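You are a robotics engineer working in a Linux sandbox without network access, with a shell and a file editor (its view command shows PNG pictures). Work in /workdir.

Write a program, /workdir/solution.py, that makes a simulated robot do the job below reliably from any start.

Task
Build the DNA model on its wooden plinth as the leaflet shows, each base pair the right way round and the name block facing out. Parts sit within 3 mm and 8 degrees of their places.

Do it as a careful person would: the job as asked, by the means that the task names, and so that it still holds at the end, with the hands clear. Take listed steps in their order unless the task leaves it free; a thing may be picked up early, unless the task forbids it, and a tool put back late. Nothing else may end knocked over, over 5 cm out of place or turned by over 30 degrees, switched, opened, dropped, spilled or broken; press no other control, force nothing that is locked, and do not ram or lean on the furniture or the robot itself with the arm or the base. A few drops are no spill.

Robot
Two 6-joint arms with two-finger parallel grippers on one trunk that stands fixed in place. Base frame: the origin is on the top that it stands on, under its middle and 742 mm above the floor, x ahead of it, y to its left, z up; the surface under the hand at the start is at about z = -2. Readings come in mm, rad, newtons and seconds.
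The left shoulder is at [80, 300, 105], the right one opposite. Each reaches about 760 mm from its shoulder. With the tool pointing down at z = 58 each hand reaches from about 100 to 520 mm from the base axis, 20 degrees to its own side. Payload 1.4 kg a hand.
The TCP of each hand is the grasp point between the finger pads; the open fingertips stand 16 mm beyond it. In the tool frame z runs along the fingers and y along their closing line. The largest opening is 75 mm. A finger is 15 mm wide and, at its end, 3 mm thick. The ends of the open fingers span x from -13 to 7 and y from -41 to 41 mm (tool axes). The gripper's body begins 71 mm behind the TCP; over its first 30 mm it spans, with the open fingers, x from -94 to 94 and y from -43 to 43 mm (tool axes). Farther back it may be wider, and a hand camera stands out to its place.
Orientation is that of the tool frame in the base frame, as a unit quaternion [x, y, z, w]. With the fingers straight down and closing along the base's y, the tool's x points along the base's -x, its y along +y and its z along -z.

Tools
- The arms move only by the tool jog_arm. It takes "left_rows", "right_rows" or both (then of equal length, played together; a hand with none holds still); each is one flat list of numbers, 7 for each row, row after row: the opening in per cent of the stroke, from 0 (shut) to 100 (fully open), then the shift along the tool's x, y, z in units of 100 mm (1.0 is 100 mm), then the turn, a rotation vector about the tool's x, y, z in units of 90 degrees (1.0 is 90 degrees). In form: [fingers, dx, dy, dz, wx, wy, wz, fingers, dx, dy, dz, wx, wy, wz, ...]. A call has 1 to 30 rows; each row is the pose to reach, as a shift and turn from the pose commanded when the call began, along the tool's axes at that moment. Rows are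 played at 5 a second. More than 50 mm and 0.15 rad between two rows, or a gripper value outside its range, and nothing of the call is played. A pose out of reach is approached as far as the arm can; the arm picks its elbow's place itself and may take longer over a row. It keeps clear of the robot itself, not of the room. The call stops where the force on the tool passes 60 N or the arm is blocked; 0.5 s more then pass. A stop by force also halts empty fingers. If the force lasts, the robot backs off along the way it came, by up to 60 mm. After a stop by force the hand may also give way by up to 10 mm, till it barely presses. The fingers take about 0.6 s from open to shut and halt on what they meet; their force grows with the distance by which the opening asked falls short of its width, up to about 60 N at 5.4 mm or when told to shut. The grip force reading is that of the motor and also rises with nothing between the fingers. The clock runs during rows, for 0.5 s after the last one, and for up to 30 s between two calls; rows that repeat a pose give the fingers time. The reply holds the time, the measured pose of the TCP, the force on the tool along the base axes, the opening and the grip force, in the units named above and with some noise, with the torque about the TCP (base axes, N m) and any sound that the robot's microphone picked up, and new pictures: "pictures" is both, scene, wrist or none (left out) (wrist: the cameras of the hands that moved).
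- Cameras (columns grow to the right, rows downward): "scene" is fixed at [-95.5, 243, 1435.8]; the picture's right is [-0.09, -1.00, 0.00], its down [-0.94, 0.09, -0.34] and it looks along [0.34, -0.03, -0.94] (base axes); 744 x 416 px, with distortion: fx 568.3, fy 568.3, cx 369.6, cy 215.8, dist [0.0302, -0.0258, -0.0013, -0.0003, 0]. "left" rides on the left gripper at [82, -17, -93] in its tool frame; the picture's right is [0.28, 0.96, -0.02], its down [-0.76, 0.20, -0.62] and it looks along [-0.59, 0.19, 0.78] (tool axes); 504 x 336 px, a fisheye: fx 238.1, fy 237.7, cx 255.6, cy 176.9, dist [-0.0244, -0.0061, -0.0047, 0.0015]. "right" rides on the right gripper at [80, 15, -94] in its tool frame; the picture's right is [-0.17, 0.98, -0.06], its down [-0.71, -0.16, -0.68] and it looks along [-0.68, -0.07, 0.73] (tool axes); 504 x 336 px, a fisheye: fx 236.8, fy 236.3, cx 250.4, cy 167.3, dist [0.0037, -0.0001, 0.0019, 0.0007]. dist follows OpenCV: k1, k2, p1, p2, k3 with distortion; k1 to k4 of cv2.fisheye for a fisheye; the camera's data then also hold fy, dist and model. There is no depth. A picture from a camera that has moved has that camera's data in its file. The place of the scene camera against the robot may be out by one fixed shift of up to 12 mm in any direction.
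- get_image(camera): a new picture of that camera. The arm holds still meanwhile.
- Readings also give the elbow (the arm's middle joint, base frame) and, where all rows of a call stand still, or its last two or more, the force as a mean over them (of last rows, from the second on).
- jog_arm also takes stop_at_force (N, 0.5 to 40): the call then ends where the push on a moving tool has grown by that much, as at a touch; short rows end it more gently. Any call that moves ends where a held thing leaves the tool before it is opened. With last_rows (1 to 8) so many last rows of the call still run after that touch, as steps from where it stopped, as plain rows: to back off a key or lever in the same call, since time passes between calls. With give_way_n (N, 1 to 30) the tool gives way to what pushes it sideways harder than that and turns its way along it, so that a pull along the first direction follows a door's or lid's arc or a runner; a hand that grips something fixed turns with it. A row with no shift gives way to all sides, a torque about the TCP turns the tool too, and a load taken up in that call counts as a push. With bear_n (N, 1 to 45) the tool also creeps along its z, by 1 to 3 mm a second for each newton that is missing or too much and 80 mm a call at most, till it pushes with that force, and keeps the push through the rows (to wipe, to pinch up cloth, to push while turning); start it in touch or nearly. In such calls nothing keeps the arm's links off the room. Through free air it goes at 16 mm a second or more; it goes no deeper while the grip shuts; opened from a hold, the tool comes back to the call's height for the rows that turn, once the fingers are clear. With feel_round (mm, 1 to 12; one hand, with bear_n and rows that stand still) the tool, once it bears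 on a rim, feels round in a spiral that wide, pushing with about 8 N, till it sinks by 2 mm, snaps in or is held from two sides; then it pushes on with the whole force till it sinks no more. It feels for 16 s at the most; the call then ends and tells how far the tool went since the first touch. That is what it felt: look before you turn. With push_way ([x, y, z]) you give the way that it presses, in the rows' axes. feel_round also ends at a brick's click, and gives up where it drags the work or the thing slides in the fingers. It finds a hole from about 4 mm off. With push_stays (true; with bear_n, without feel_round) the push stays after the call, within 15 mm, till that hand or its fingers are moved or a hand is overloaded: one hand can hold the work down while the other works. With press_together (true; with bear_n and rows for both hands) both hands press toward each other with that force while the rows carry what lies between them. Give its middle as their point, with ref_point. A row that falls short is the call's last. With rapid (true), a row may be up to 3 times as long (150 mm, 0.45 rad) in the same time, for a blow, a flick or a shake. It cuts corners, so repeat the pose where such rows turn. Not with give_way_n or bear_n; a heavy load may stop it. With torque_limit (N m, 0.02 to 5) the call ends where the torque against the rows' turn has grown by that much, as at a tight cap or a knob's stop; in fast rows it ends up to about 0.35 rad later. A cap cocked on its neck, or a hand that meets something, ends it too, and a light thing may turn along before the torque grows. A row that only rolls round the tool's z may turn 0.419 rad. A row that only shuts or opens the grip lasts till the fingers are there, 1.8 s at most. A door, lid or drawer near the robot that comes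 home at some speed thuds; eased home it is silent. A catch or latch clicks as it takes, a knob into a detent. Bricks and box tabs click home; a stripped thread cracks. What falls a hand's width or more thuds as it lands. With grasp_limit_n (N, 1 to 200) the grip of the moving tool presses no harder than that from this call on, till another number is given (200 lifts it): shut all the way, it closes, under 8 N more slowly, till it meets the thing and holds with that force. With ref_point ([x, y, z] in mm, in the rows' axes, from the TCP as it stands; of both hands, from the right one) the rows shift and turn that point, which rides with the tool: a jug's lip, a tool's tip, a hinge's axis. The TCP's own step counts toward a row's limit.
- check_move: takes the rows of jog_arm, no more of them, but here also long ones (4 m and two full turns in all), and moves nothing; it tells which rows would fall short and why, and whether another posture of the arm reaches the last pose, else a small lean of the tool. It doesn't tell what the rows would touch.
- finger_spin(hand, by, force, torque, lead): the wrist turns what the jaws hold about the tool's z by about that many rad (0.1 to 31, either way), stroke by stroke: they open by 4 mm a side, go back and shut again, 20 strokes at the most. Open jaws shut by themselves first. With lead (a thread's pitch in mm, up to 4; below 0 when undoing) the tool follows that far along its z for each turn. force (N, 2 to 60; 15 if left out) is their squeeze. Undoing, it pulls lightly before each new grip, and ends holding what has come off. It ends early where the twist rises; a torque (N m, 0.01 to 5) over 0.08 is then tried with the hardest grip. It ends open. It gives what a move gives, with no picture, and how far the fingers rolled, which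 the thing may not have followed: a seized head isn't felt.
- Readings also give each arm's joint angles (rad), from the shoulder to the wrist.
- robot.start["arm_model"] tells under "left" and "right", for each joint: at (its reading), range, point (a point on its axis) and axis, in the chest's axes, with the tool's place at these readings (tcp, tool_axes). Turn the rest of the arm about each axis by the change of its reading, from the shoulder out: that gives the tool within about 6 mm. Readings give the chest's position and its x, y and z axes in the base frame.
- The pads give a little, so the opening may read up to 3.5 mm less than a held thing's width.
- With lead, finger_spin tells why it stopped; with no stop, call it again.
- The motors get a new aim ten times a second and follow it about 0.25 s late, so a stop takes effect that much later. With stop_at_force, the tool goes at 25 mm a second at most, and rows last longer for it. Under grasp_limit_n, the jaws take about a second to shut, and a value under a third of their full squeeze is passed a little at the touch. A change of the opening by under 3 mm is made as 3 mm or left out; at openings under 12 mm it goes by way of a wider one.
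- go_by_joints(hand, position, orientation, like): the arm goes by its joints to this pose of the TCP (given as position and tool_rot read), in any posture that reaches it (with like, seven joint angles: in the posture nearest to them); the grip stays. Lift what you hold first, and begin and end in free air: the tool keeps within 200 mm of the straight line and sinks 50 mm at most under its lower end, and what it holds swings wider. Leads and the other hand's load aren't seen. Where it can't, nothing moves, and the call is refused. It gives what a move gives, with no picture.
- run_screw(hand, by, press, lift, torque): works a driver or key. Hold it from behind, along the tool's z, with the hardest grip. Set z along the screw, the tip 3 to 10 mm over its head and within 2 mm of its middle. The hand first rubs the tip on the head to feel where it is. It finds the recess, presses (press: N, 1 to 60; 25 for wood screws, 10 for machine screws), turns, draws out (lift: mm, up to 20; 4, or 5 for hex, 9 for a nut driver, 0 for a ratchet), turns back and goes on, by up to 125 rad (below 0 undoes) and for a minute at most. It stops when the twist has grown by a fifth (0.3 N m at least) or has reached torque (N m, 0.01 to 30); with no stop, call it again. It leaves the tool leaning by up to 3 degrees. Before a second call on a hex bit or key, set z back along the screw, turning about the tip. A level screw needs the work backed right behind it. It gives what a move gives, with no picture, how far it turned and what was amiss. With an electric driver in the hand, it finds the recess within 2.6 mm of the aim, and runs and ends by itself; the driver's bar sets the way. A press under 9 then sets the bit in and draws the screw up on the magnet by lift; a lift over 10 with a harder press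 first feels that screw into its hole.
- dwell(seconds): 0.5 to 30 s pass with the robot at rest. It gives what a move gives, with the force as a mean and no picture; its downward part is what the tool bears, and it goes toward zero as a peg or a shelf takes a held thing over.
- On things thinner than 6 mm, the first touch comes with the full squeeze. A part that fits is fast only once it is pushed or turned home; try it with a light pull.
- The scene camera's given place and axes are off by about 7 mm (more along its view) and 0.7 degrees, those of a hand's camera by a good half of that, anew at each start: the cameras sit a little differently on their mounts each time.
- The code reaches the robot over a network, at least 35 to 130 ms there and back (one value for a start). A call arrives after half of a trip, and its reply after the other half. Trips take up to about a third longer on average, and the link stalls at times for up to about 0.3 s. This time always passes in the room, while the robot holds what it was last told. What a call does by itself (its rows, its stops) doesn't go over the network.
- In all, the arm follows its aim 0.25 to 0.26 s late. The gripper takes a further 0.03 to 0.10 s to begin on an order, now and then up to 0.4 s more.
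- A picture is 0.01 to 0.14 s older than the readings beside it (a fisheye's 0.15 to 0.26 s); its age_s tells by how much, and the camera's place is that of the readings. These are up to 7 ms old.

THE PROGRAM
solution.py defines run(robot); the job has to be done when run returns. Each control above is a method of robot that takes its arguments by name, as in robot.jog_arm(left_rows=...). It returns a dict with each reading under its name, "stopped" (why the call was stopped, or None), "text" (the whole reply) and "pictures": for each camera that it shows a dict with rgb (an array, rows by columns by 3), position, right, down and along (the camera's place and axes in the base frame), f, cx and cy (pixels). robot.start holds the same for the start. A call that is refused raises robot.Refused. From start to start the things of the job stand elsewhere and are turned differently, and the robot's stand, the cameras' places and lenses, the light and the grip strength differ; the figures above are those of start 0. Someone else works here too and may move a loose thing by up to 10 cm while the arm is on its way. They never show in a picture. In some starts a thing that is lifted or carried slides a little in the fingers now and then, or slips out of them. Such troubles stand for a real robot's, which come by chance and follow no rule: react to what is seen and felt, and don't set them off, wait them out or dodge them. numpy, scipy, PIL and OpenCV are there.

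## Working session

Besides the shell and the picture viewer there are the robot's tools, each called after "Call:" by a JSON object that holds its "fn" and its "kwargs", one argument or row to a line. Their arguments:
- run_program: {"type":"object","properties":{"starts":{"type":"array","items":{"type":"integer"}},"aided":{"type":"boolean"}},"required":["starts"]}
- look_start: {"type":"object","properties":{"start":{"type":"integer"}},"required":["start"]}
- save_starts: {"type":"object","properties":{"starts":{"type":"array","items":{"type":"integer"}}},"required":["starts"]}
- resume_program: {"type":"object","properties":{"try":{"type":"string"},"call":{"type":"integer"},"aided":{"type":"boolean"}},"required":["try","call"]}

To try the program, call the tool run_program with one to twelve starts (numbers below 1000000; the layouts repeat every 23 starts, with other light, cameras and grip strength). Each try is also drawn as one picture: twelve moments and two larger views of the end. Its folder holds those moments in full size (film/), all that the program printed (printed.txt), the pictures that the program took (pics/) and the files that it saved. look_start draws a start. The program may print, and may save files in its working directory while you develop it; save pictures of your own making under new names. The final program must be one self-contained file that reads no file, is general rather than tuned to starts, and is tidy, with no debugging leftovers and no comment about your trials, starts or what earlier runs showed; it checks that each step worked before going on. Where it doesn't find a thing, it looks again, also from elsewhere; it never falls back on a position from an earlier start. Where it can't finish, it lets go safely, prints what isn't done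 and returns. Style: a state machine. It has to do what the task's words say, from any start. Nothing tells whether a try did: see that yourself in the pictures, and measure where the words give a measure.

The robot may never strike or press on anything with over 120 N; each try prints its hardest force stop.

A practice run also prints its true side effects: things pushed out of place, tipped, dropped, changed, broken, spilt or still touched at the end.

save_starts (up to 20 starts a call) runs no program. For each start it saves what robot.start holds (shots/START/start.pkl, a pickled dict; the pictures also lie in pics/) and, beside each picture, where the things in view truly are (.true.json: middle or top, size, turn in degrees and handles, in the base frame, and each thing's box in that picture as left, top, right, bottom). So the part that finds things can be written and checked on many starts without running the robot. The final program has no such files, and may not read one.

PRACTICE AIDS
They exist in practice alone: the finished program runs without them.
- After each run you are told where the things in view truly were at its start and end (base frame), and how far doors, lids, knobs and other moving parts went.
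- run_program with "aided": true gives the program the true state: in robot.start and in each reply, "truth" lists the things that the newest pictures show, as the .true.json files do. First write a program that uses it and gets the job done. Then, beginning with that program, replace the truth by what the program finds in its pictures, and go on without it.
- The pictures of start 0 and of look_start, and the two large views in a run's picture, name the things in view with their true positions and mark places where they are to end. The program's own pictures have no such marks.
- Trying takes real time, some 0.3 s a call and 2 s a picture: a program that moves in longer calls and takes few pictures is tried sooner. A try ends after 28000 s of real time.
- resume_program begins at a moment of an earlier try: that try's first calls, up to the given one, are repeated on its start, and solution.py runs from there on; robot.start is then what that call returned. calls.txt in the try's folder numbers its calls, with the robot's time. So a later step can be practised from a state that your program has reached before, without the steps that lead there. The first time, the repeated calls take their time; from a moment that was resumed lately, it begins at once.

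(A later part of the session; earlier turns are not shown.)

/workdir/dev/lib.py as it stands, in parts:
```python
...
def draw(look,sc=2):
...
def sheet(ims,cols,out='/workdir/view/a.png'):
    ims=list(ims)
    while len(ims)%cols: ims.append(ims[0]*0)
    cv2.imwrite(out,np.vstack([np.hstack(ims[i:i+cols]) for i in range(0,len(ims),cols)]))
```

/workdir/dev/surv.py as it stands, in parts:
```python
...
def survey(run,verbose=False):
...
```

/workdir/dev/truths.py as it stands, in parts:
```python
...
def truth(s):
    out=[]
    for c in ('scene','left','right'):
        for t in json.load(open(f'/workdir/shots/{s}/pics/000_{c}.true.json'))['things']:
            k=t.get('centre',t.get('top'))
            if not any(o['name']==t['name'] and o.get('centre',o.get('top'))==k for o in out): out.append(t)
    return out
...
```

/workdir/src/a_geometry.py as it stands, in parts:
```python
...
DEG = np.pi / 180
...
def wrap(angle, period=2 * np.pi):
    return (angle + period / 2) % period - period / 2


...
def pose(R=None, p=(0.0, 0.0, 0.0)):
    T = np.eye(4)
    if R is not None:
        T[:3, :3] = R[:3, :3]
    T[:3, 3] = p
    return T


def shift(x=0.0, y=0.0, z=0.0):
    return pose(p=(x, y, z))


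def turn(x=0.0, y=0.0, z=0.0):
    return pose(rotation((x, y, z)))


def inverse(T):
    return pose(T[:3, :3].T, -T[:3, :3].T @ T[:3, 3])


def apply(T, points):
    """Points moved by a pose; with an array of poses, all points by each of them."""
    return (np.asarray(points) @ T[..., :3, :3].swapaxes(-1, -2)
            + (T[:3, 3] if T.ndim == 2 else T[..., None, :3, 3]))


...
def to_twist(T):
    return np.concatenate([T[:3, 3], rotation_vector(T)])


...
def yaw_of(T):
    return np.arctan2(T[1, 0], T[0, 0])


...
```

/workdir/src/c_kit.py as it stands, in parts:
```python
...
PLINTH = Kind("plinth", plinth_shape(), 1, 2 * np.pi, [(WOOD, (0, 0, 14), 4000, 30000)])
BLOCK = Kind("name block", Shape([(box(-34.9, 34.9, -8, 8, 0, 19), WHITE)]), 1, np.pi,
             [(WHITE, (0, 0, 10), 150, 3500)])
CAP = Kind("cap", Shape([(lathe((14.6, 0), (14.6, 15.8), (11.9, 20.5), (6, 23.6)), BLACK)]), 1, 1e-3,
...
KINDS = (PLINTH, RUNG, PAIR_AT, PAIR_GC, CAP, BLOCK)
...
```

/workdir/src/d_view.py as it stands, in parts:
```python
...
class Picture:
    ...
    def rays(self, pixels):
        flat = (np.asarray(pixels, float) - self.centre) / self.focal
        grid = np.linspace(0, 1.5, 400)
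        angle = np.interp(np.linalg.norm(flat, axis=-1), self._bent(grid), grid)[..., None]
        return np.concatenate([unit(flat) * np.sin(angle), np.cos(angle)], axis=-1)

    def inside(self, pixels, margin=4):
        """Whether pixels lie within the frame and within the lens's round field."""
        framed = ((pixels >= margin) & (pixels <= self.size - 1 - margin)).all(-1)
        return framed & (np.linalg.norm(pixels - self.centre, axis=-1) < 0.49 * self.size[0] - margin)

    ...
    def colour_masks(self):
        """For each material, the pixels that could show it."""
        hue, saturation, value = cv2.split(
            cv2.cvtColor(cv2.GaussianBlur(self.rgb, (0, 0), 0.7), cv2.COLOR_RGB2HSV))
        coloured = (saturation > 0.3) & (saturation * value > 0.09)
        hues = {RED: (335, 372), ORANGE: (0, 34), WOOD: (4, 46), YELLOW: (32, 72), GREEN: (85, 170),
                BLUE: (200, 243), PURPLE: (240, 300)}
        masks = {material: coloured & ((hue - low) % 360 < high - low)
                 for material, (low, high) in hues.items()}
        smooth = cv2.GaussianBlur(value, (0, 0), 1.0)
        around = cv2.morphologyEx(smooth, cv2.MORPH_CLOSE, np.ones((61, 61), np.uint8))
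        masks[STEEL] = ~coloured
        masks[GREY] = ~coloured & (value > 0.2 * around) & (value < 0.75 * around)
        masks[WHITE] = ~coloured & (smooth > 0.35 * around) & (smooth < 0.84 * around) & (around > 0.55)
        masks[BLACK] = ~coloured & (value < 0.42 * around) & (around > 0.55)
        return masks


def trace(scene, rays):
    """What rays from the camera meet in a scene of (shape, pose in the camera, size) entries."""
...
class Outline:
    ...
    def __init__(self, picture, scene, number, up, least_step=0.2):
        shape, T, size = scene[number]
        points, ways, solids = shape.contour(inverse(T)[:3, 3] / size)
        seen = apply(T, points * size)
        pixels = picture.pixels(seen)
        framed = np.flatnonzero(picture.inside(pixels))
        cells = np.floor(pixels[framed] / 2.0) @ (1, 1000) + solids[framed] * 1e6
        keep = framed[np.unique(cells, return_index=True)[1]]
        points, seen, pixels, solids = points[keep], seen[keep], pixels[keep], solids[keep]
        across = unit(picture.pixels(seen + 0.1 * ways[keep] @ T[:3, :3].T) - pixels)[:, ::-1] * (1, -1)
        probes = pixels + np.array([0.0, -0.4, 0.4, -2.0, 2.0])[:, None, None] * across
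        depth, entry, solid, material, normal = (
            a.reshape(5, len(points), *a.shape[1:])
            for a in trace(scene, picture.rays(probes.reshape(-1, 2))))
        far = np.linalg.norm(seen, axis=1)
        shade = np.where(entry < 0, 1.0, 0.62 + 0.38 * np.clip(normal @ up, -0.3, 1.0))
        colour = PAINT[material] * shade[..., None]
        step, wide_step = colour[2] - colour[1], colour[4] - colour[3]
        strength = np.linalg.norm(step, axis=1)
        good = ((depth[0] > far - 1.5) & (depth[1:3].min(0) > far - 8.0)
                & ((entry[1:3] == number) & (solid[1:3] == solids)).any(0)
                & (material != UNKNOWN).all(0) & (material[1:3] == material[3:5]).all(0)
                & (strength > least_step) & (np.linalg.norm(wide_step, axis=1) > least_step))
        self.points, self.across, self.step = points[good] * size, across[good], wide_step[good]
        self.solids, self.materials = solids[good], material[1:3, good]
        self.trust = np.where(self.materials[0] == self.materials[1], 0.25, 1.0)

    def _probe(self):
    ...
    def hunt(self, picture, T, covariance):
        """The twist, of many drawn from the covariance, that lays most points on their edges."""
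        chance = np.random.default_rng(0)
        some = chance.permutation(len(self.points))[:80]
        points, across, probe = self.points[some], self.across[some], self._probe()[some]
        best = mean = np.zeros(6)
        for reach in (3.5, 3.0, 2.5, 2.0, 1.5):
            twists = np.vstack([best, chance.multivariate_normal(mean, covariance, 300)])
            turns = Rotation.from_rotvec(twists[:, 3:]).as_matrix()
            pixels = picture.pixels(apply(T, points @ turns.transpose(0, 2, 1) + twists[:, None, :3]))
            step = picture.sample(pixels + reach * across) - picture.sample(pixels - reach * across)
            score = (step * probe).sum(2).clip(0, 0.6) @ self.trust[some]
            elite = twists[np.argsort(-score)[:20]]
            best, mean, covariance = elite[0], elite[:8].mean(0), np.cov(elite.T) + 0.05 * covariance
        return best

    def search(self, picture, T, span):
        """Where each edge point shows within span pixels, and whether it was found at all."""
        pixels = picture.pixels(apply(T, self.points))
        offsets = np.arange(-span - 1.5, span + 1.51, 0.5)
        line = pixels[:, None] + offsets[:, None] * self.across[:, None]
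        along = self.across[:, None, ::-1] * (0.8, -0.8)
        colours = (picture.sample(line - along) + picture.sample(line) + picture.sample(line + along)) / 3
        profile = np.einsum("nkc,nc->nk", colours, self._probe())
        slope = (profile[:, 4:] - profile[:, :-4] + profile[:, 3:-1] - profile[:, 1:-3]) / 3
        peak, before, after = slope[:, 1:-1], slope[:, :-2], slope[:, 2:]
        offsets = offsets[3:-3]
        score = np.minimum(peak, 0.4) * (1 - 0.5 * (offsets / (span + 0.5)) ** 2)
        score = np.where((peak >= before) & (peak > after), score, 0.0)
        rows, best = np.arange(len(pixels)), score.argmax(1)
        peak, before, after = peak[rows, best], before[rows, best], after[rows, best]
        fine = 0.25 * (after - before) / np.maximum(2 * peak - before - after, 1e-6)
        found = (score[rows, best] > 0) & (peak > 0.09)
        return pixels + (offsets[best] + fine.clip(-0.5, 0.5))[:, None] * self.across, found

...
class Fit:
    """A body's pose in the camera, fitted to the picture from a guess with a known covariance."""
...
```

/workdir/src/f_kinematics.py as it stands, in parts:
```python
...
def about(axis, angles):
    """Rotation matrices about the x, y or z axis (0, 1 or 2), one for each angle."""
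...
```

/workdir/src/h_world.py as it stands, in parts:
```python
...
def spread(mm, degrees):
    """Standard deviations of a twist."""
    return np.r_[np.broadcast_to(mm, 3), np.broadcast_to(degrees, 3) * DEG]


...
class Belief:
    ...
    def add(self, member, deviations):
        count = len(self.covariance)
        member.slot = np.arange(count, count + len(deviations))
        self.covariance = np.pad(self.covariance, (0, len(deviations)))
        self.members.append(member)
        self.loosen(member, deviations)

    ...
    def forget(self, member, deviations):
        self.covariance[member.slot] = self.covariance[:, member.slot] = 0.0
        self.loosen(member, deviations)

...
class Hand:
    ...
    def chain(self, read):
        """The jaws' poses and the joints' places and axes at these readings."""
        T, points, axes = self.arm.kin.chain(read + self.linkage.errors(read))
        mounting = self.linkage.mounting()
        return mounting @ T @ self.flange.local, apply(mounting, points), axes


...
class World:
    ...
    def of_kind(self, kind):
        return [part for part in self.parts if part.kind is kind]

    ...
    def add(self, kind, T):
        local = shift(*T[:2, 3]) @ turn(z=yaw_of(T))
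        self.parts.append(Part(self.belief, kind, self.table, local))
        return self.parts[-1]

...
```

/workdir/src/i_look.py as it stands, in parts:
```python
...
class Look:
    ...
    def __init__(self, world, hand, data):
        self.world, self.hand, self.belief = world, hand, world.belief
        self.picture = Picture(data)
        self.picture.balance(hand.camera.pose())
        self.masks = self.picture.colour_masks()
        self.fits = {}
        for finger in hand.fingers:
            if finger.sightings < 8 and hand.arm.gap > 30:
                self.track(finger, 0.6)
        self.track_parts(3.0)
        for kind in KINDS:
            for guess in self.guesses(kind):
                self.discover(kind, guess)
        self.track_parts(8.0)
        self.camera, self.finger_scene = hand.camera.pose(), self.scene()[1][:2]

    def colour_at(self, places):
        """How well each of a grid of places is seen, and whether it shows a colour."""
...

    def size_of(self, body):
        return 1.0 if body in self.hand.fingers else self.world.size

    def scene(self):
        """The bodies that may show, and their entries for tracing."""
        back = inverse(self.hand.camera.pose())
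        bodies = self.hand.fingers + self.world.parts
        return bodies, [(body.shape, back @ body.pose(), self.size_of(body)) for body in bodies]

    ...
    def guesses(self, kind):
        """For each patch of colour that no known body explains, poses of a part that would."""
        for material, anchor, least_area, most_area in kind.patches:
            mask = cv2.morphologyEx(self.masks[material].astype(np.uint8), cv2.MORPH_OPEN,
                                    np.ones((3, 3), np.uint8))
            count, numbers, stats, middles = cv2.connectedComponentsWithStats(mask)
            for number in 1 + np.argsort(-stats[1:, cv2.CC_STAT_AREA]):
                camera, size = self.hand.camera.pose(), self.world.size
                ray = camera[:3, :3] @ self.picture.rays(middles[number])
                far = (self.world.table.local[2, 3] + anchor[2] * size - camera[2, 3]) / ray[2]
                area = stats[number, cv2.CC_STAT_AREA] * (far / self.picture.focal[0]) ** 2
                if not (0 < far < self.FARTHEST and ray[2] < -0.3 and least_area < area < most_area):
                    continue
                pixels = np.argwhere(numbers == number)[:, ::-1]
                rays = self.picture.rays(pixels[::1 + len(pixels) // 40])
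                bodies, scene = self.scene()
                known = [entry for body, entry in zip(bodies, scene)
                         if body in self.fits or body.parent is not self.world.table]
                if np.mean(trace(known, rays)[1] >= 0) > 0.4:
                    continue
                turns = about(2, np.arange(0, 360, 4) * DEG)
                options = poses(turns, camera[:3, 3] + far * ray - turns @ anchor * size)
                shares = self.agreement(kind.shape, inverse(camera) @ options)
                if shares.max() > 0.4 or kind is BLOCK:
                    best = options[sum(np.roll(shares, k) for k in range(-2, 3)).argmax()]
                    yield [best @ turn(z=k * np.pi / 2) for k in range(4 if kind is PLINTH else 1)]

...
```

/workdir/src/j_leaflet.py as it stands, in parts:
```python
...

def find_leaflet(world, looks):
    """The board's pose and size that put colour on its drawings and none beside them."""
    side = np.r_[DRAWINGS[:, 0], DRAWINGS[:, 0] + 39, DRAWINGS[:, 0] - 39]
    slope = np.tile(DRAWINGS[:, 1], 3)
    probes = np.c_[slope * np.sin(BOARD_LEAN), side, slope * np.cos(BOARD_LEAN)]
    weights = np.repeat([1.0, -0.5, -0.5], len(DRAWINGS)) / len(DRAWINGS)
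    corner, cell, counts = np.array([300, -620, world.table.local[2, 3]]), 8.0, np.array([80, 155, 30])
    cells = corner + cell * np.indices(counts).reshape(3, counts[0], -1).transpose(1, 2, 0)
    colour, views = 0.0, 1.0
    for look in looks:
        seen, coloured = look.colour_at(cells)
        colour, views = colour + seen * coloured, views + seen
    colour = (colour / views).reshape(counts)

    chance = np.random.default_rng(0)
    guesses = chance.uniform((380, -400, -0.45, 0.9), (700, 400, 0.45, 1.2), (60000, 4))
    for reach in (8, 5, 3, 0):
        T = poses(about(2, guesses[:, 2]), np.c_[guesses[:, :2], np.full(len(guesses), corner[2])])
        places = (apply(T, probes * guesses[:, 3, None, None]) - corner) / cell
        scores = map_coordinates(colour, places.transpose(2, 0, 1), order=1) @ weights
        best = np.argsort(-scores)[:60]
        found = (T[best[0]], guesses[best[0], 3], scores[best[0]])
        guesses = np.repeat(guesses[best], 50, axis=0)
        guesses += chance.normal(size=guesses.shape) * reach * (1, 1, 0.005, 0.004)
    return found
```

Call:
{"fn": "run_program", "kwargs": {
  "starts": [4,6,7,9,10,11,12],
  "aided": true
}}

```text
start 4: the program ran to its end; ended at 14 s after 7 calls; force stops 0; side effects: none; picture: runs/010_start4/film.png
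truly, at the start (base frame, mm): model plinth middle [335.0, -136.0, 17.0], turned 91.0 degrees; name block middle [468.0, -459.0, 1.0], turned 0.0 degrees; backbone rung middle [247.0, 38.0, 4.0], turned 24.0 degrees; green and red base pair middle [459.0, -209.0, -4.0], turned -23.0 degrees; backbone rung middle [486.0, -117.0, 4.0], turned 101.0 degrees; green and red base pair middle [434.0, -333.0, -4.0], turned -160.0 degrees; backbone rung middle [325.0, 207.0, 4.0], turned 19.0 degrees; yellow and blue base pair middle [318.0, -460.0, -4.0], turned -180.0 degrees; backbone rung middle [258.0, 312.0, 4.0], turned -100.0 degrees; yellow and blue base pair middle [272.0, -294.0, -4.0], turned 5.0 degrees; backbone rung middle [139.0, 90.0, 4.0], turned 175.0 degrees; yellow and blue base pair middle [394.0, -293.0, -4.0], turned 12.0 degrees; backbone rung middle [551.0, 102.0, 4.0], turned -175.0 degrees; green and red base pair middle [226.0, -251.0, -4.0], turned -180.0 degrees; backbone rung middle [520.0, 191.0, 4.0], turned -177.0 degrees; green and red base pair middle [320.0, -400.0, -4.0], turned 173.0 degrees
truly, at the end (base frame, mm): model plinth middle [335.0, -136.0, 17.0], turned 91.0 degrees; name block middle [468.0, -459.0, 1.0], turned 0.0 degrees; backbone rung middle [247.0, 38.0, 4.0], turned 24.0 degrees; green and red base pair middle [459.0, -209.0, -4.0], turned -23.0 degrees; backbone rung middle [486.0, -117.0, 4.0], turned 101.0 degrees; green and red base pair middle [434.0, -333.0, -4.0], turned -160.0 degrees; backbone rung middle [325.0, 207.0, 4.0], turned 19.0 degrees; yellow and blue base pair middle [318.0, -460.0, -4.0], turned -180.0 degrees; backbone rung middle [258.0, 312.0, 4.0], turned -100.0 degrees; yellow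 and blue base pair middle [272.0, -294.0, -4.0], turned 5.0 degrees; backbone rung middle [139.0, 90.0, 4.0], turned 175.0 degrees; yellow and blue base pair middle [394.0, -293.0, -4.0], turned 12.0 degrees; backbone rung middle [551.0, 102.0, 4.0], turned -175.0 degrees; green and red base pair middle [226.0, -251.0, -4.0], turned -180.0 degrees; backbone rung middle [520.0, 191.0, 4.0], turned -177.0 degrees; green and red base pair middle [320.0, -400.0, -4.0], turned 173.0 degrees

start 6: the program ran to its end; ended at 14 s after 7 calls; force stops 0; side effects: none; picture: runs/010_start6/film.png
truly, at the start (base frame, mm): model plinth middle [294.0, 204.0, 24.0], turned -96.0 degrees; name block middle [433.0, -141.0, 7.0], turned -2.0 degrees; backbone rung middle [260.0, 353.0, 10.0], turned -4.0 degrees; green and red base pair middle [383.0, -96.0, 1.0], turned 175.0 degrees; backbone rung middle [410.0, 398.0, 10.0], turned -74.0 degrees; green and red base pair middle [479.0, 79.0, 1.0], turned 5.0 degrees; backbone rung middle [217.0, 424.0, 10.0], turned -1.0 degrees; yellow and blue base pair middle [422.0, -38.0, 1.0], turned 1.0 degrees; backbone rung middle [357.0, 521.0, 10.0], turned -160.0 degrees; yellow and blue base pair middle [214.0, -97.0, 1.0], turned -2.0 degrees; backbone rung middle [424.0, 206.0, 10.0], turned -72.0 degrees; yellow and blue base pair middle [199.0, -45.0, 1.0], turned -2.0 degrees; backbone rung middle [532.0, 369.0, 10.0], turned 176.0 degrees; green and red base pair middle [281.0, 73.0, 1.0], turned -4.0 degrees; backbone rung middle [249.0, 668.0, 10.0], turned -48.0 degrees; green and red base pair middle [408.0, 29.0, 1.0], turned 9.0 degrees
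truly, at the end (base frame, mm): model plinth middle [294.0, 204.0, 24.0], turned -96.0 degrees; name block middle [433.0, -141.0, 7.0], turned -2.0 degrees; backbone rung middle [260.0, 353.0, 10.0], turned -4.0 degrees; green and red base pair middle [383.0, -96.0, 1.0], turned 175.0 degrees; backbone rung middle [410.0, 398.0, 10.0], turned -74.0 degrees; green and red base pair middle [479.0, 79.0, 1.0], turned 5.0 degrees; backbone rung middle [217.0, 424.0, 10.0], turned -1.0 degrees; yellow and blue base pair middle [422.0, -38.0, 1.0], turned 1.0 degrees; backbone rung middle [357.0, 521.0, 10.0], turned -160.0 degrees; yellow and blue base pair middle [214.0, -97.0, 1.0], turned -2.0 degrees; backbone rung middle [424.0, 206.0, 10.0], turned -72.0 degrees; yellow and blue base pair middle [199.0, -45.0, 1.0], turned -2.0 degrees; backbone rung middle [532.0, 369.0, 10.0], turned 176.0 degrees; green and red base pair middle [281.0, 73.0, 1.0], turned -4.0 degrees; backbone rung middle [249.0, 668.0, 10.0], turned -48.0 degrees; green and red base pair middle [408.0, 29.0, 1.0], turned 9.0 degrees

start 7: the program ran to its end; ended at 16 s after 7 calls; force stops 0; side effects: none; picture: runs/010_start7/film.png
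truly, at the start (base frame, mm): model plinth middle [311.0, -210.0, 19.0], turned -98.0 degrees; name block middle [444.0, -595.0, 2.0], turned 12.0 degrees; backbone rung middle [265.0, -65.0, 5.0], turned 17.0 degrees; green and red base pair middle [232.0, -492.0, -4.0], turned 8.0 degrees; backbone rung middle [393.0, 21.0, 5.0], turned 94.0 degrees; green and red base pair middle [410.0, -429.0, -4.0], turned 168.0 degrees; backbone rung middle [252.0, 102.0, 5.0], turned 5.0 degrees; yellow and blue base pair middle [256.0, -439.0, -4.0], turned -9.0 degrees; backbone rung middle [161.0, 216.0, 5.0], turned 177.0 degrees; yellow and blue base pair middle [423.0, -340.0, -4.0], turned -19.0 degrees; backbone rung middle [455.0, -235.0, 5.0], turned 118.0 degrees; yellow and blue base pair middle [213.0, -388.0, -4.0], turned 172.0 degrees; backbone rung middle [546.0, 12.0, 5.0], turned -118.0 degrees; green and red base pair middle [414.0, -535.0, -4.0], turned -30.0 degrees; backbone rung middle [347.0, 291.0, 5.0], turned -179.0 degrees; green and red base pair middle [411.0, -381.0, -4.0], turned -17.0 degrees
truly, at the end (base frame, mm): model plinth middle [311.0, -210.0, 19.0], turned -98.0 degrees; name block middle [444.0, -595.0, 2.0], turned 12.0 degrees; backbone rung middle [265.0, -65.0, 5.0], turned 17.0 degrees; green and red base pair middle [232.0, -492.0, -4.0], turned 8.0 degrees; backbone rung middle [393.0, 21.0, 5.0], turned 94.0 degrees; green and red base pair middle [410.0, -429.0, -4.0], turned 168.0 degrees; backbone rung middle [252.0, 102.0, 5.0], turned 5.0 degrees; yellow and blue base pair middle [256.0, -439.0, -4.0], turned -9.0 degrees; backbone rung middle [161.0, 216.0, 5.0], turned 177.0 degrees; yellow and blue base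 pair middle [423.0, -340.0, -4.0], turned -19.0 degrees; backbone rung middle [455.0, -235.0, 5.0], turned 118.0 degrees; yellow and blue base pair middle [213.0, -388.0, -4.0], turned 172.0 degrees; backbone rung middle [546.0, 12.0, 5.0], turned -118.0 degrees; green and red base pair middle [414.0, -535.0, -4.0], turned -30.0 degrees; backbone rung middle [347.0, 291.0, 5.0], turned -179.0 degrees; green and red base pair middle [411.0, -381.0, -4.0], turned -17.0 degrees

start 9: the program ran to its end; ended at 14 s after 7 calls; force stops 0; side effects: none; picture: runs/010_start9/film.png
truly, at the start (base frame, mm): model plinth middle [340.0, 187.0, 21.0], turned -105.0 degrees; name block middle [375.0, -141.0, 3.0], turned -15.0 degrees; backbone rung middle [190.0, 325.0, 6.0], turned 84.0 degrees; green and red base pair middle [228.0, -78.0, -3.0], turned 2.0 degrees; backbone rung middle [335.0, 420.0, 6.0], turned -47.0 degrees; green and red base pair middle [161.0, 37.0, -3.0], turned -30.0 degrees; backbone rung middle [273.0, 541.0, 6.0], turned -11.0 degrees; yellow and blue base pair middle [243.0, -31.0, -3.0], turned 167.0 degrees; backbone rung middle [414.0, 684.0, 6.0], turned 144.0 degrees; yellow and blue base pair middle [410.0, -42.0, -3.0], turned 179.0 degrees; backbone rung middle [489.0, 308.0, 6.0], turned -27.0 degrees; yellow and blue base pair middle [318.0, 79.0, -3.0], turned 174.0 degrees; backbone rung middle [523.0, 418.0, 6.0], turned -2.0 degrees; green and red base pair middle [375.0, -94.0, -3.0], turned -4.0 degrees; backbone rung middle [465.0, 503.0, 6.0], turned -6.0 degrees; green and red base pair middle [383.0, 11.0, -3.0], turned -2.0 degrees
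truly, at the end (base frame, mm): model plinth middle [340.0, 187.0, 21.0], turned -105.0 degrees; name block middle [375.0, -141.0, 3.0], turned -15.0 degrees; backbone rung middle [190.0, 325.0, 6.0], turned 84.0 degrees; green and red base pair middle [228.0, -78.0, -3.0], turned 2.0 degrees; backbone rung middle [335.0, 420.0, 6.0], turned -47.0 degrees; green and red base pair middle [161.0, 37.0, -3.0], turned -30.0 degrees; backbone rung middle [273.0, 541.0, 6.0], turned -11.0 degrees; yellow and blue base pair middle [243.0, -31.0, -3.0], turned 167.0 degrees; backbone rung middle [414.0, 684.0, 6.0], turned 144.0 degrees; yellow and blue base pair middle [410.0, -42.0, -3.0], turned 179.0 degrees; backbone rung middle [489.0, 308.0, 6.0], turned -27.0 degrees; yellow and blue base pair middle [318.0, 79.0, -3.0], turned 174.0 degrees; backbone rung middle [523.0, 418.0, 6.0], turned -2.0 degrees; green and red base pair middle [375.0, -94.0, -3.0], turned -4.0 degrees; backbone rung middle [465.0, 503.0, 6.0], turned -6.0 degrees; green and red base pair middle [383.0, 11.0, -3.0], turned -2.0 degrees

start 10: the program ran to its end; ended at 15 s after 7 calls; force stops 0; side effects: none; picture: runs/010_start10/film.png
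truly, at the start (base frame, mm): model plinth middle [372.0, -162.0, 20.0], turned -73.0 degrees; name block middle [535.0, -498.0, 3.0], turned -57.0 degrees; backbone rung middle [168.0, -82.0, 6.0], turned -174.0 degrees; green and red base pair middle [217.0, -393.0, -2.0], turned 13.0 degrees; backbone rung middle [343.0, 10.0, 6.0], turned 2.0 degrees; green and red base pair middle [448.0, -266.0, -2.0], turned -175.0 degrees; backbone rung middle [406.0, 317.0, 6.0], turned 15.0 degrees; yellow and blue base pair middle [214.0, -284.0, -2.0], turned 26.0 degrees; backbone rung middle [143.0, 118.0, 6.0], turned 96.0 degrees; yellow and blue base pair middle [487.0, -396.0, -2.0], turned 15.0 degrees; backbone rung middle [518.0, -134.0, 6.0], turned -107.0 degrees; yellow and blue base pair middle [320.0, -331.0, -2.0], turned -153.0 degrees; backbone rung middle [341.0, 146.0, 6.0], turned -160.0 degrees; green and red base pair middle [425.0, -326.0, -2.0], turned -180.0 degrees; backbone rung middle [556.0, 31.0, 6.0], turned 9.0 degrees; green and red base pair middle [245.0, -457.0, -2.0], turned -159.0 degrees
truly, at the end (base frame, mm): model plinth middle [372.0, -162.0, 20.0], turned -73.0 degrees; name block middle [535.0, -498.0, 3.0], turned -57.0 degrees; backbone rung middle [168.0, -82.0, 6.0], turned -174.0 degrees; green and red base pair middle [217.0, -393.0, -2.0], turned 13.0 degrees; backbone rung middle [343.0, 10.0, 6.0], turned 2.0 degrees; green and red base pair middle [448.0, -266.0, -2.0], turned -175.0 degrees; backbone rung middle [406.0, 317.0, 6.0], turned 15.0 degrees; yellow and blue base pair middle [214.0, -284.0, -2.0], turned 26.0 degrees; backbone rung middle [143.0, 118.0, 6.0], turned 96.0 degrees; yellow and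 blue base pair middle [487.0, -396.0, -2.0], turned 15.0 degrees; backbone rung middle [518.0, -134.0, 6.0], turned -107.0 degrees; yellow and blue base pair middle [320.0, -331.0, -2.0], turned -153.0 degrees; backbone rung middle [341.0, 146.0, 6.0], turned -160.0 degrees; green and red base pair middle [425.0, -326.0, -2.0], turned -180.0 degrees; backbone rung middle [556.0, 31.0, 6.0], turned 9.0 degrees; green and red base pair middle [245.0, -457.0, -2.0], turned -159.0 degrees

start 11: the program ran to its end; ended at 16 s after 7 calls; force stops 0; side effects: none; picture: runs/010_start11/film.png
truly, at the start (base frame, mm): model plinth middle [306.0, -232.0, 18.0], turned -94.0 degrees; name block middle [380.0, -599.0, 2.0], turned 5.0 degrees; backbone rung middle [216.0, -100.0, 5.0], turned -7.0 degrees; green and red base pair middle [123.0, -441.0, -3.0], turned 25.0 degrees; backbone rung middle [290.0, -19.0, 5.0], turned -24.0 degrees; green and red base pair middle [438.0, -469.0, -3.0], turned -179.0 degrees; backbone rung middle [189.0, -209.0, 5.0], turned 98.0 degrees; yellow and blue base pair middle [230.0, -519.0, -3.0], turned -178.0 degrees; backbone rung middle [272.0, 99.0, 5.0], turned 176.0 degrees; yellow and blue base pair middle [359.0, -521.0, -3.0], turned 171.0 degrees; backbone rung middle [419.0, -290.0, 5.0], turned -83.0 degrees; yellow and blue base pair middle [245.0, -408.0, -3.0], turned -159.0 degrees; backbone rung middle [465.0, 77.0, 5.0], turned -89.0 degrees; green and red base pair middle [280.0, -581.0, -3.0], turned -21.0 degrees; backbone rung middle [427.0, 322.0, 5.0], turned -2.0 degrees; green and red base pair middle [432.0, -422.0, -3.0], turned -7.0 degrees
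truly, at the end (base frame, mm): model plinth middle [306.0, -232.0, 18.0], turned -94.0 degrees; name block middle [380.0, -599.0, 2.0], turned 5.0 degrees; backbone rung middle [216.0, -100.0, 5.0], turned -7.0 degrees; green and red base pair middle [123.0, -441.0, -3.0], turned 25.0 degrees; backbone rung middle [290.0, -19.0, 5.0], turned -24.0 degrees; green and red base pair middle [438.0, -469.0, -3.0], turned -179.0 degrees; backbone rung middle [189.0, -209.0, 5.0], turned 98.0 degrees; backbone rung middle [272.0, 99.0, 5.0], turned 176.0 degrees; yellow and blue base pair middle [359.0, -521.0, -3.0], turned 171.0 degrees; backbone rung middle [419.0, -290.0, 5.0], turned -83.0 degrees; yellow and blue base pair middle [245.0, -408.0, -3.0], turned -159.0 degrees; backbone rung middle [465.0, 77.0, 5.0], turned -89.0 degrees; backbone rung middle [427.0, 322.0, 5.0], turned -2.0 degrees; green and red base pair middle [432.0, -422.0, -3.0], turned -7.0 degrees; backbone rung middle [452.0, -118.0, 5.0], turned 77.0 degrees; green and red base pair middle [200.0, -336.0, -3.0], turned -13.0 degrees

start 12: the program ran to its end; ended at 15 s after 7 calls; force stops 0; side effects: none; picture: runs/010_start12/film.png
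truly, at the start (base frame, mm): model plinth middle [357.0, -66.0, 19.0], turned -98.0 degrees; name block middle [403.0, -441.0, 2.0], turned -9.0 degrees; backbone rung middle [126.0, -127.0, 5.0], turned -59.0 degrees; green and red base pair middle [224.0, -376.0, -3.0], turned 15.0 degrees; backbone rung middle [268.0, 92.0, 5.0], turned -154.0 degrees; green and red base pair middle [297.0, -243.0, -3.0], turned -2.0 degrees; backbone rung middle [239.0, 198.0, 5.0], turned -178.0 degrees; yellow and blue base pair middle [448.0, -267.0, -3.0], turned -163.0 degrees; backbone rung middle [195.0, 412.0, 5.0], turned 68.0 degrees; yellow and blue base pair middle [510.0, -133.0, -3.0], turned 19.0 degrees; backbone rung middle [497.0, -44.0, 5.0], turned -65.0 degrees; yellow and blue base pair middle [336.0, -207.0, -3.0], turned 178.0 degrees; backbone rung middle [386.0, 175.0, 5.0], turned 84.0 degrees; green and red base pair middle [447.0, -350.0, -3.0], turned 0.0 degrees; backbone rung middle [603.0, 200.0, 5.0], turned 156.0 degrees; green and red base pair middle [457.0, -222.0, -3.0], turned 8.0 degrees
truly, at the end (base frame, mm): model plinth middle [357.0, -66.0, 19.0], turned -98.0 degrees; name block middle [403.0, -441.0, 2.0], turned -9.0 degrees; backbone rung middle [126.0, -127.0, 5.0], turned -59.0 degrees; green and red base pair middle [224.0, -376.0, -3.0], turned 15.0 degrees; backbone rung middle [268.0, 92.0, 5.0], turned -154.0 degrees; green and red base pair middle [297.0, -243.0, -3.0], turned -2.0 degrees; backbone rung middle [239.0, 198.0, 5.0], turned -178.0 degrees; yellow and blue base pair middle [448.0, -267.0, -3.0], turned -163.0 degrees; backbone rung middle [195.0, 412.0, 5.0], turned 68.0 degrees; yellow and blue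 base pair middle [510.0, -133.0, -3.0], turned 19.0 degrees; backbone rung middle [497.0, -44.0, 5.0], turned -65.0 degrees; yellow and blue base pair middle [336.0, -207.0, -3.0], turned 178.0 degrees; backbone rung middle [386.0, 175.0, 5.0], turned 84.0 degrees; green and red base pair middle [447.0, -350.0, -3.0], turned 0.0 degrees; backbone rung middle [603.0, 200.0, 5.0], turned 156.0 degrees; green and red base pair middle [457.0, -222.0, -3.0], turned 8.0 degrees
```

```bash
cd /workdir
python - <<'EOF'
s=open('src/d_view.py').read()
s=s.replace('''        step, wide_step = colour[2] - colour[1], colour[4] - colour[3]
        strength''','''        step, wide_step = colour[2] - colour[1], colour[4] - colour[3]
        # The name block may look lighter or darker than what is pale beside it.
        pale = (np.isin(material, (WHITE, TABLE, STEEL)).all(0) & (material == WHITE).any(0)
                & ((entry[1] != entry[2]) | (normal[1] != normal[2]).any(1)))
        step[pale] = wide_step[pale] = 0.35
        strength''')
s=s.replace('''        self.solids, self.materials = solids[good], material[1:3, good]
        self.trust = np.where(self.materials[0] == self.materials[1], 0.25, 1.0)
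''','''        self.either_way = pale[good]
        self.trust = np.where((material[1] == material[2]) & ~pale, 0.25, 1.0)[good]
''')
s=s.replace('''            score = (step * probe).sum(2).clip(0, 0.6) @ self.trust[some]
''','''            step = (step * probe).sum(2)
            score = np.where(self.either_way[some], np.abs(step), step).clip(0, 0.6) @ self.trust[some]
''')
s=s.replace('''        peak, before, after = slope[:, 1:-1]''','''        slope[self.either_way] = np.abs(slope[self.either_way])
        peak, before, after = slope[:, 1:-1]''')
s=s.replace('''        masks[WHITE] = ~coloured & (smooth > 0.35 * around) & (smooth < 0.84 * around) & (around > 0.55)
''','''        masks[TABLE] = ~coloured & (smooth > 0.7 * around) & (smooth > 0.5)
''')
open('src/d_view.py','w').write(s)
s=open('src/c_kit.py').read()
s=s.replace('''1, np.pi,
             [(WHITE, (0, 0, 10), 150, 3500)])''','''1, np.pi, [])''')
open('src/c_kit.py','w').write(s)
s=open('src/i_look.py').read()
a=s.index("        self.camera, self.finger_scene"); b=s.index("    def size_of")
s=s[:a]+'''        self.read, self.seen_scene = hand.arm.read, self.scene()[1]

    def camera(self):
        """Where the picture was taken from, by all that is known now."""
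        return self.hand.chain(self.read)[0] @ self.hand.camera.local

    def sample(self, places):
        """How well each of a grid of places is seen past the known bodies, and its colour."""
        grid = np.indices(self.picture.size // 4).T * 4 + 2
        hidden = trace(self.seen_scene, self.picture.rays(grid.reshape(-1, 2)))[1] >= 0
        free = self.picture.inside(grid) & ~hidden.reshape(grid.shape[:2])
        free = cv2.erode(free.astype(np.float32), np.ones((3, 3), np.uint8))
        seen = apply(inverse(self.camera()), places).astype(np.float32)
        pixels = self.picture.pixels(seen).astype(np.float32)
        weight = cv2.remap(free, pixels / 4 - 0.5, None, cv2.INTER_NEAREST)
        return weight * np.minimum(1.0, 400 / np.linalg.norm(seen, axis=-1)) ** 2, self.picture.sample(pixels)

'''+s[b:]
s=s.replace(" or kind is BLOCK","")
open('src/i_look.py','w').write(s)
s=open('src/j_leaflet.py').read()
s=s.replace('''        seen, coloured = look.colour_at(cells)
        colour, views = colour + seen * coloured, views + seen
''','''        seen, rgb = look.sample(cells)
        colour, views = colour + seen * colourfulness(rgb), views + seen
''')
s=s.replace('''def find_leaflet''','''def colourfulness(rgb):
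    return (5.3 - 6 * rgb.min(-1) / np.maximum(rgb.max(-1), 0.05)).clip(0, 1)


def find_leaflet''')
s+='''def find_block(world, looks):
    """Where the edges of the name block's top show best in the pictures, and how well."""
    cell, size = 1.5, world.size
    corner = np.array([0, -850, world.table.local[2, 3] + BLOCK.shape.high[2] * size])
    cells = corner + cell * np.indices((480, 1130, 1))[..., 0].transpose(1, 2, 0)
    edges, views = np.zeros(cells.shape[:2], complex), np.full(cells.shape[:2], 0.7)
    for look in looks:
        middle = (look.camera()[:2, 3] - corner[:2]) / cell
        near = tuple(slice(max(int(m - 340), 0), int(m + 340)) for m in middle)
        seen, rgb = look.sample(cells[near])
        shade = np.log(cv2.GaussianBlur(rgb.mean(2), (0, 0), 0.7).clip(0.05))
        slope = cv2.Sobel(shade, -1, 0, 1) / 8 + 1j * cv2.Sobel(shade, -1, 1, 0) / 8
        pale = cv2.erode((1 - colourfulness(rgb)) * (shade > -1.4), np.ones((5, 5), np.uint8))
        edges[near] += seen * pale * slope ** 2 / (np.abs(slope) ** 2 + 0.05 ** 2)
        views[near] += seen
    edges /= views
    half = BLOCK.shape.high[:2] * size
    offsets = cell * (np.indices((65, 65)).transpose(1, 2, 0) - 32)
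    best, best_yaw = np.zeros(views.shape), np.zeros(views.shape)
    for yaw in np.arange(0, 180, 4) * DEG:
        local, sides = np.abs(offsets @ about(2, yaw)[:2, :2]) - half, []
        along = (edges * np.exp(-2j * yaw)).real.astype(np.float32)
        for axis, evidence in enumerate((along, -along)):
            line = np.exp(-(local[..., axis] / 1.5) ** 2) * (local[..., 1 - axis] < -1)
            beside = np.exp(-(local[..., axis] / 1.5) ** 2) * (np.abs(local[..., 1 - axis] - 8) < 4)
            beside += 0.1 * (local.max(2) < -4.5)
            sides.append(cv2.filter2D(evidence.clip(0), -1, line / line.sum() - beside / beside.sum()))
        score = np.sqrt(sides[0].clip(0) * sides[1].clip(0))
        best, best_yaw = np.maximum(best, score), np.where(score > best, yaw, best_yaw)
    world.debug = edges, best
    place = np.unravel_index(best.argmax(), best.shape)
    return shift(*cells[place][:2]) @ turn(z=best_yaw[place]), best[place]


'''
open('src/j_leaflet.py','w').write(s)
EOF
cat > dev/blk.py <<'EOF'
exec(open('/workdir/dev/surv.py').read().split("if __name__")[0])
rows=[]; pr=print
for r in sorted(glob.glob('/workdir/runs/007_*')+glob.glob('/workdir/runs/010_*')):
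    print=lambda *a:0
    W,looks=survey(r); print=pr; tr=truth(int(r.split('start')[1])); b=[t for t in tr if t['name']=='name block'][0]
    t=time.time(); T,sc=find_block(W,looks); t=time.time()-t; e,best=W.debug
    b2=best.copy(); i,j=np.unravel_index(best.argmax(),best.shape); b2[max(i-25,0):i+25,max(j-25,0):j+25]=0
    print(r[-12:],f't {t:.1f} {sc:.2f} second {b2.max():.2f}',np.array(np.unravel_index(b2.argmax(),b2.shape))*1.5-(0,850),T[:2,3]-b['centre'][:2],round(wrap(yaw_of(T)/DEG-b['yaw'],180)),[len(W.of_kind(k)) for k in KINDS])
    rows.append((np.abs(e)*255).clip(0,255).astype(np.uint8)[::-1,::-1])
sheet(rows[-4:],1)
EOF
python dev/blk.py | cut -c1-250
```

```text
s/007_start1 t 2.7 0.26 second 0.16 [ 91.5 326. ] [-1.5  1. ] 0 [1, 9, 5, 4, 1, 0]
/007_start13 t 2.5 0.53 second 0.17 [ 18.  681.5] [-1.  1.] 1 [1, 9, 5, 4, 1, 0]
/007_start17 t 2.6 0.42 second 0.15 [  25.5 -793. ] [-0.5  1. ] 2 [1, 9, 5, 4, 1, 0]
s/007_start2 t 2.5 0.50 second 0.14 [ 12. 320.] [-0.5 -2.5] 0 [1, 9, 5, 4, 1, 0]
/007_start22 t 2.7 0.49 second 0.15 [ 91.5 341. ] [ 0.5 -0.5] -1 [1, 8, 5, 4, 1, 0]
s/007_start3 t 2.6 0.28 second 0.15 [ 540.  -173.5] [-2.5  0. ] 0 [1, 9, 5, 4, 1, 0]
s/007_start5 t 2.5 0.34 second 0.14 [102. 497.] [1.  1.5] 2 [1, 9, 5, 4, 1, 0]
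s/007_start8 t 2.7 0.32 second 0.15 [  51. -397.] [-2.   1.5] 0 [1, 9, 5, 4, 1, 0]
/010_start10 t 2.1 0.23 second 0.13 [ 571.5 -103. ] [0.5 0.5] 1 [1, 9, 5, 4, 1, 0]
/010_start11 t 2.1 0.34 second 0.13 [ 70.5 165.5] [ 1.  -0.5] -1 [1, 9, 5, 4, 1, 0]
/010_start12 t 2.1 0.53 second 0.16 [  37.5 -625. ] [-2.5  0.5] 1 [1, 9, 5, 4, 1, 0]
s/010_start4 t 2.1 0.48 second 0.17 [718.5 -88. ] [-1.5 -1. ] 0 [1, 9, 5, 4, 1, 0]
s/010_start6 t 2.2 0.41 second 0.16 [585.  261.5] [-1.  2.] 2 [1, 9, 5, 4, 1, 0]
s/010_start7 t 2.1 0.45 second 0.17 [ 718.5 -283. ] [ 1.5 -1.5] 0 [1, 9, 5, 4, 1, 0]
s/010_start9 t 2.2 0.34 second 0.16 [568.5 198.5] [0.  0.5] -1 [1, 8, 5, 4, 1, 0]
```

```bash
cd /workdir && python - <<'EOF'
s=open('src/j_leaflet.py').read()
a=s.index("        local, sides = np.abs("); b=s.index("        best, best_yaw = np.maximum")
s=s[:a]+'''        local, score = offsets @ about(2, yaw)[:2, :2], 1.0
        outside = np.abs(local) - half
        along = (edges * np.exp(-2j * yaw)).real.astype(np.float32)
        for (axis, evidence), side in itertools.product(enumerate((along, -along)), (-1, 1)):
            line = np.exp(-((local[..., axis] - side * half[axis]) / 1.5) ** 2)
            edge = line * (outside[..., 1 - axis] < -1)
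            blank = line * (np.abs(outside[..., 1 - axis] - 9) < 4) + 0.1 * (outside.max(2) < -4.5)
            shown = cv2.filter2D(evidence.clip(0), -1, edge / edge.sum() - blank / blank.sum())
            score = score * shown.clip(0.003) ** 0.25
'''+s[b:]
open('src/j_leaflet.py','w').write(s)
EOF
python dev/blk.py | cut -c1-250
```

```text
s/007_start1 t 4.1 0.11 second 0.08 [  73.5 -724. ] [0. 1.] 0 [1, 9, 5, 4, 1, 0]
/007_start13 t 4.2 0.52 second 0.09 [ 67.5 389. ] [-1.  -0.5] 1 [1, 9, 5, 4, 1, 0]
/007_start17 t 4.1 0.38 second 0.09 [213.  222.5] [-0.5  1. ] 2 [1, 9, 5, 4, 1, 0]
s/007_start2 t 4.0 0.49 second 0.09 [ 513. -178.] [-0.5 -2.5] 0 [1, 9, 5, 4, 1, 0]
/007_start22 t 4.1 0.48 second 0.11 [718.5 443. ] [ 0.5 -0.5] -1 [1, 8, 5, 4, 1, 0]
s/007_start3 t 4.3 0.23 second 0.10 [718.5 362. ] [-2.5 -1.5] 0 [1, 9, 5, 4, 1, 0]
s/007_start5 t 4.3 0.32 second 0.09 [ 49.5 737. ] [1.  1.5] 2 [1, 9, 5, 4, 1, 0]
s/007_start8 t 4.3 0.24 second 0.08 [718.5 -67. ] [-2.  0.] -4 [1, 9, 5, 4, 1, 0]
/010_start10 t 3.6 0.10 second 0.07 [ 574.5 -110.5] [-28.   15.5] -7 [1, 9, 5, 4, 1, 0]
/010_start11 t 3.6 0.25 second 0.11 [ 435.  -134.5] [-0.5 -0.5] -1 [1, 9, 5, 4, 1, 0]
/010_start12 t 3.8 0.52 second 0.11 [180.  375.5] [-2.5  0.5] 1 [1, 9, 5, 4, 1, 0]
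s/010_start4 t 3.9 0.46 second 0.16 [718.5 -88. ] [-1.5 -1. ] 0 [1, 9, 5, 4, 1, 0]
s/010_start6 t 3.7 0.36 second 0.11 [   0. -850.] [-1.  2.] 2 [1, 9, 5, 4, 1, 0]
s/010_start7 t 3.7 0.42 second 0.16 [ 718.5 -283. ] [ 1.5 -1.5] 0 [1, 9, 5, 4, 1, 0]
s/010_start9 t 3.6 0.24 second 0.13 [667.5 543.5] [-1.5  0.5] -1 [1, 8, 5, 4, 1, 0]
```

```bash
cd /workdir && python - <<'EOF'
s=open('src/j_leaflet.py').read()
a=s.index("        local, score = offsets"); b=s.index("        best, best_yaw = np.maximum")
s=s[:a]+'''        outside, score = np.abs(offsets @ about(2, yaw)[:2, :2]) - half, 1.0
        along = (edges * np.exp(-2j * yaw)).real.astype(np.float32)
        for axis, evidence in enumerate((along, -along)):
            line = np.exp(-(outside[..., axis] / 1.5) ** 2)
            edge = line * (outside[..., 1 - axis] < -1)
            blank = line * (np.abs(outside[..., 1 - axis] - 9) < 4) + 0.1 * (outside.max(2) < -4.5)
            shown = cv2.filter2D(evidence.clip(0), -1, edge / edge.sum() - blank / blank.sum())
            score = score * np.sqrt(shown.clip(0))
'''+s[b:]
open('src/j_leaflet.py','w').write(s)
EOF
cat > dev/t.py <<'EOF'
exec(open('/workdir/dev/surv.py').read().split("if __name__")[0])
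ims=[]
for r in('010_start10','007_start1'):
    W,looks=survey(r); T,sc=find_block(W,looks); e,best=W.debug; print(T[:2,3],sc)
    i,j=((T[:2,3]-(0,-850))/1.5).astype(int)
    ims.append(cv2.resize(cv2.cvtColor((np.abs(e)*255).clip(0,255).astype(np.uint8)[i-45:i+45,j-45:j+45][::-1,::-1],8),(360,360)))
    b=W.add(BLOCK,T); W.belief.forget(b,spread((2,2,.1),(.1,.1,3))); n=0
    for lk in sorted(looks,key=lambda l:np.linalg.norm(l.camera()[:3,3]-T[:3,3])):
        X=inverse(lk.camera())@b.pose(); u=lk.picture.pixels(apply(X,[0,0,10.]))
        f=Fit(lk.picture,lk.seen_scene[:2]+[(BLOCK.shape,X,W.size)],2,lk.camera()[2,:3],np.diag(spread((2,2,.7),(.2,.2,3))**2),True)
        if f.count<30 or n==4: continue
        n+=1; lk.fits={b:f}; lk.tried=[]; im=draw(lk,4)
        ims.append(cv2.getRectSubPix(im,(360,360),tuple(map(float,(lk.picture.size-u)*4)))); print(f.quality,to_twist(inverse(X)@f.pose)/spread(1,1))
    ims+=[ims[0]*0]*(4-n)
sheet(ims,5)
EOF
python dev/t.py | cut -c1-150
```

```text
010_start10 t 3.6 scale 0.997 true 1.000 z -5.9 -7.0 {'plin': [4], 'rung': [6, 5, 6, 6, 5, 2, 6, 4, 2], 'A-T ': [4, 6, 5, 3, 3], 'G-C ': [5, 4, 6, 3],
[ 535.5 -497.5] 0.23376144468784332
0.6666666666666666 [ 0.02 -1.92  0.01  0.    0.02  3.46]
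0.8152173913043478 [ 0.1   1.46 -0.14 -0.03  0.02 -0.99]
0.7692307692307693 [-0.52 -0.9   0.25  0.    0.02 -0.81]
0.7619047619047619 [ 0.76  0.26 -0.24 -0.01  0.01 -0.35]
007_start1 t 5.3 scale 1.071 true 1.071 z -0.9 0.0 {'plin': [5], 'rung': [11, 5, 7, 8, 6, 8, 5, 4, 3], 'A-T ': [11, 11, 10, 6, 7], 'G-C ': [10, 5, 5, 
[ 361.5 -166. ] 0.26253142952919006
0.8454545454545455 [ 0.96 -1.42 -0.15 -0.14 -0.   -0.26]
0.7682926829268293 [ 0.62 -0.29 -0.15 -0.08 -0.    0.54]
0.6944444444444444 [ 1.02 -2.03  0.14  0.03 -0.01 -0.52]
0.625 [ 1.21 -0.04 -0.04  0.01  0.02  0.42]
```

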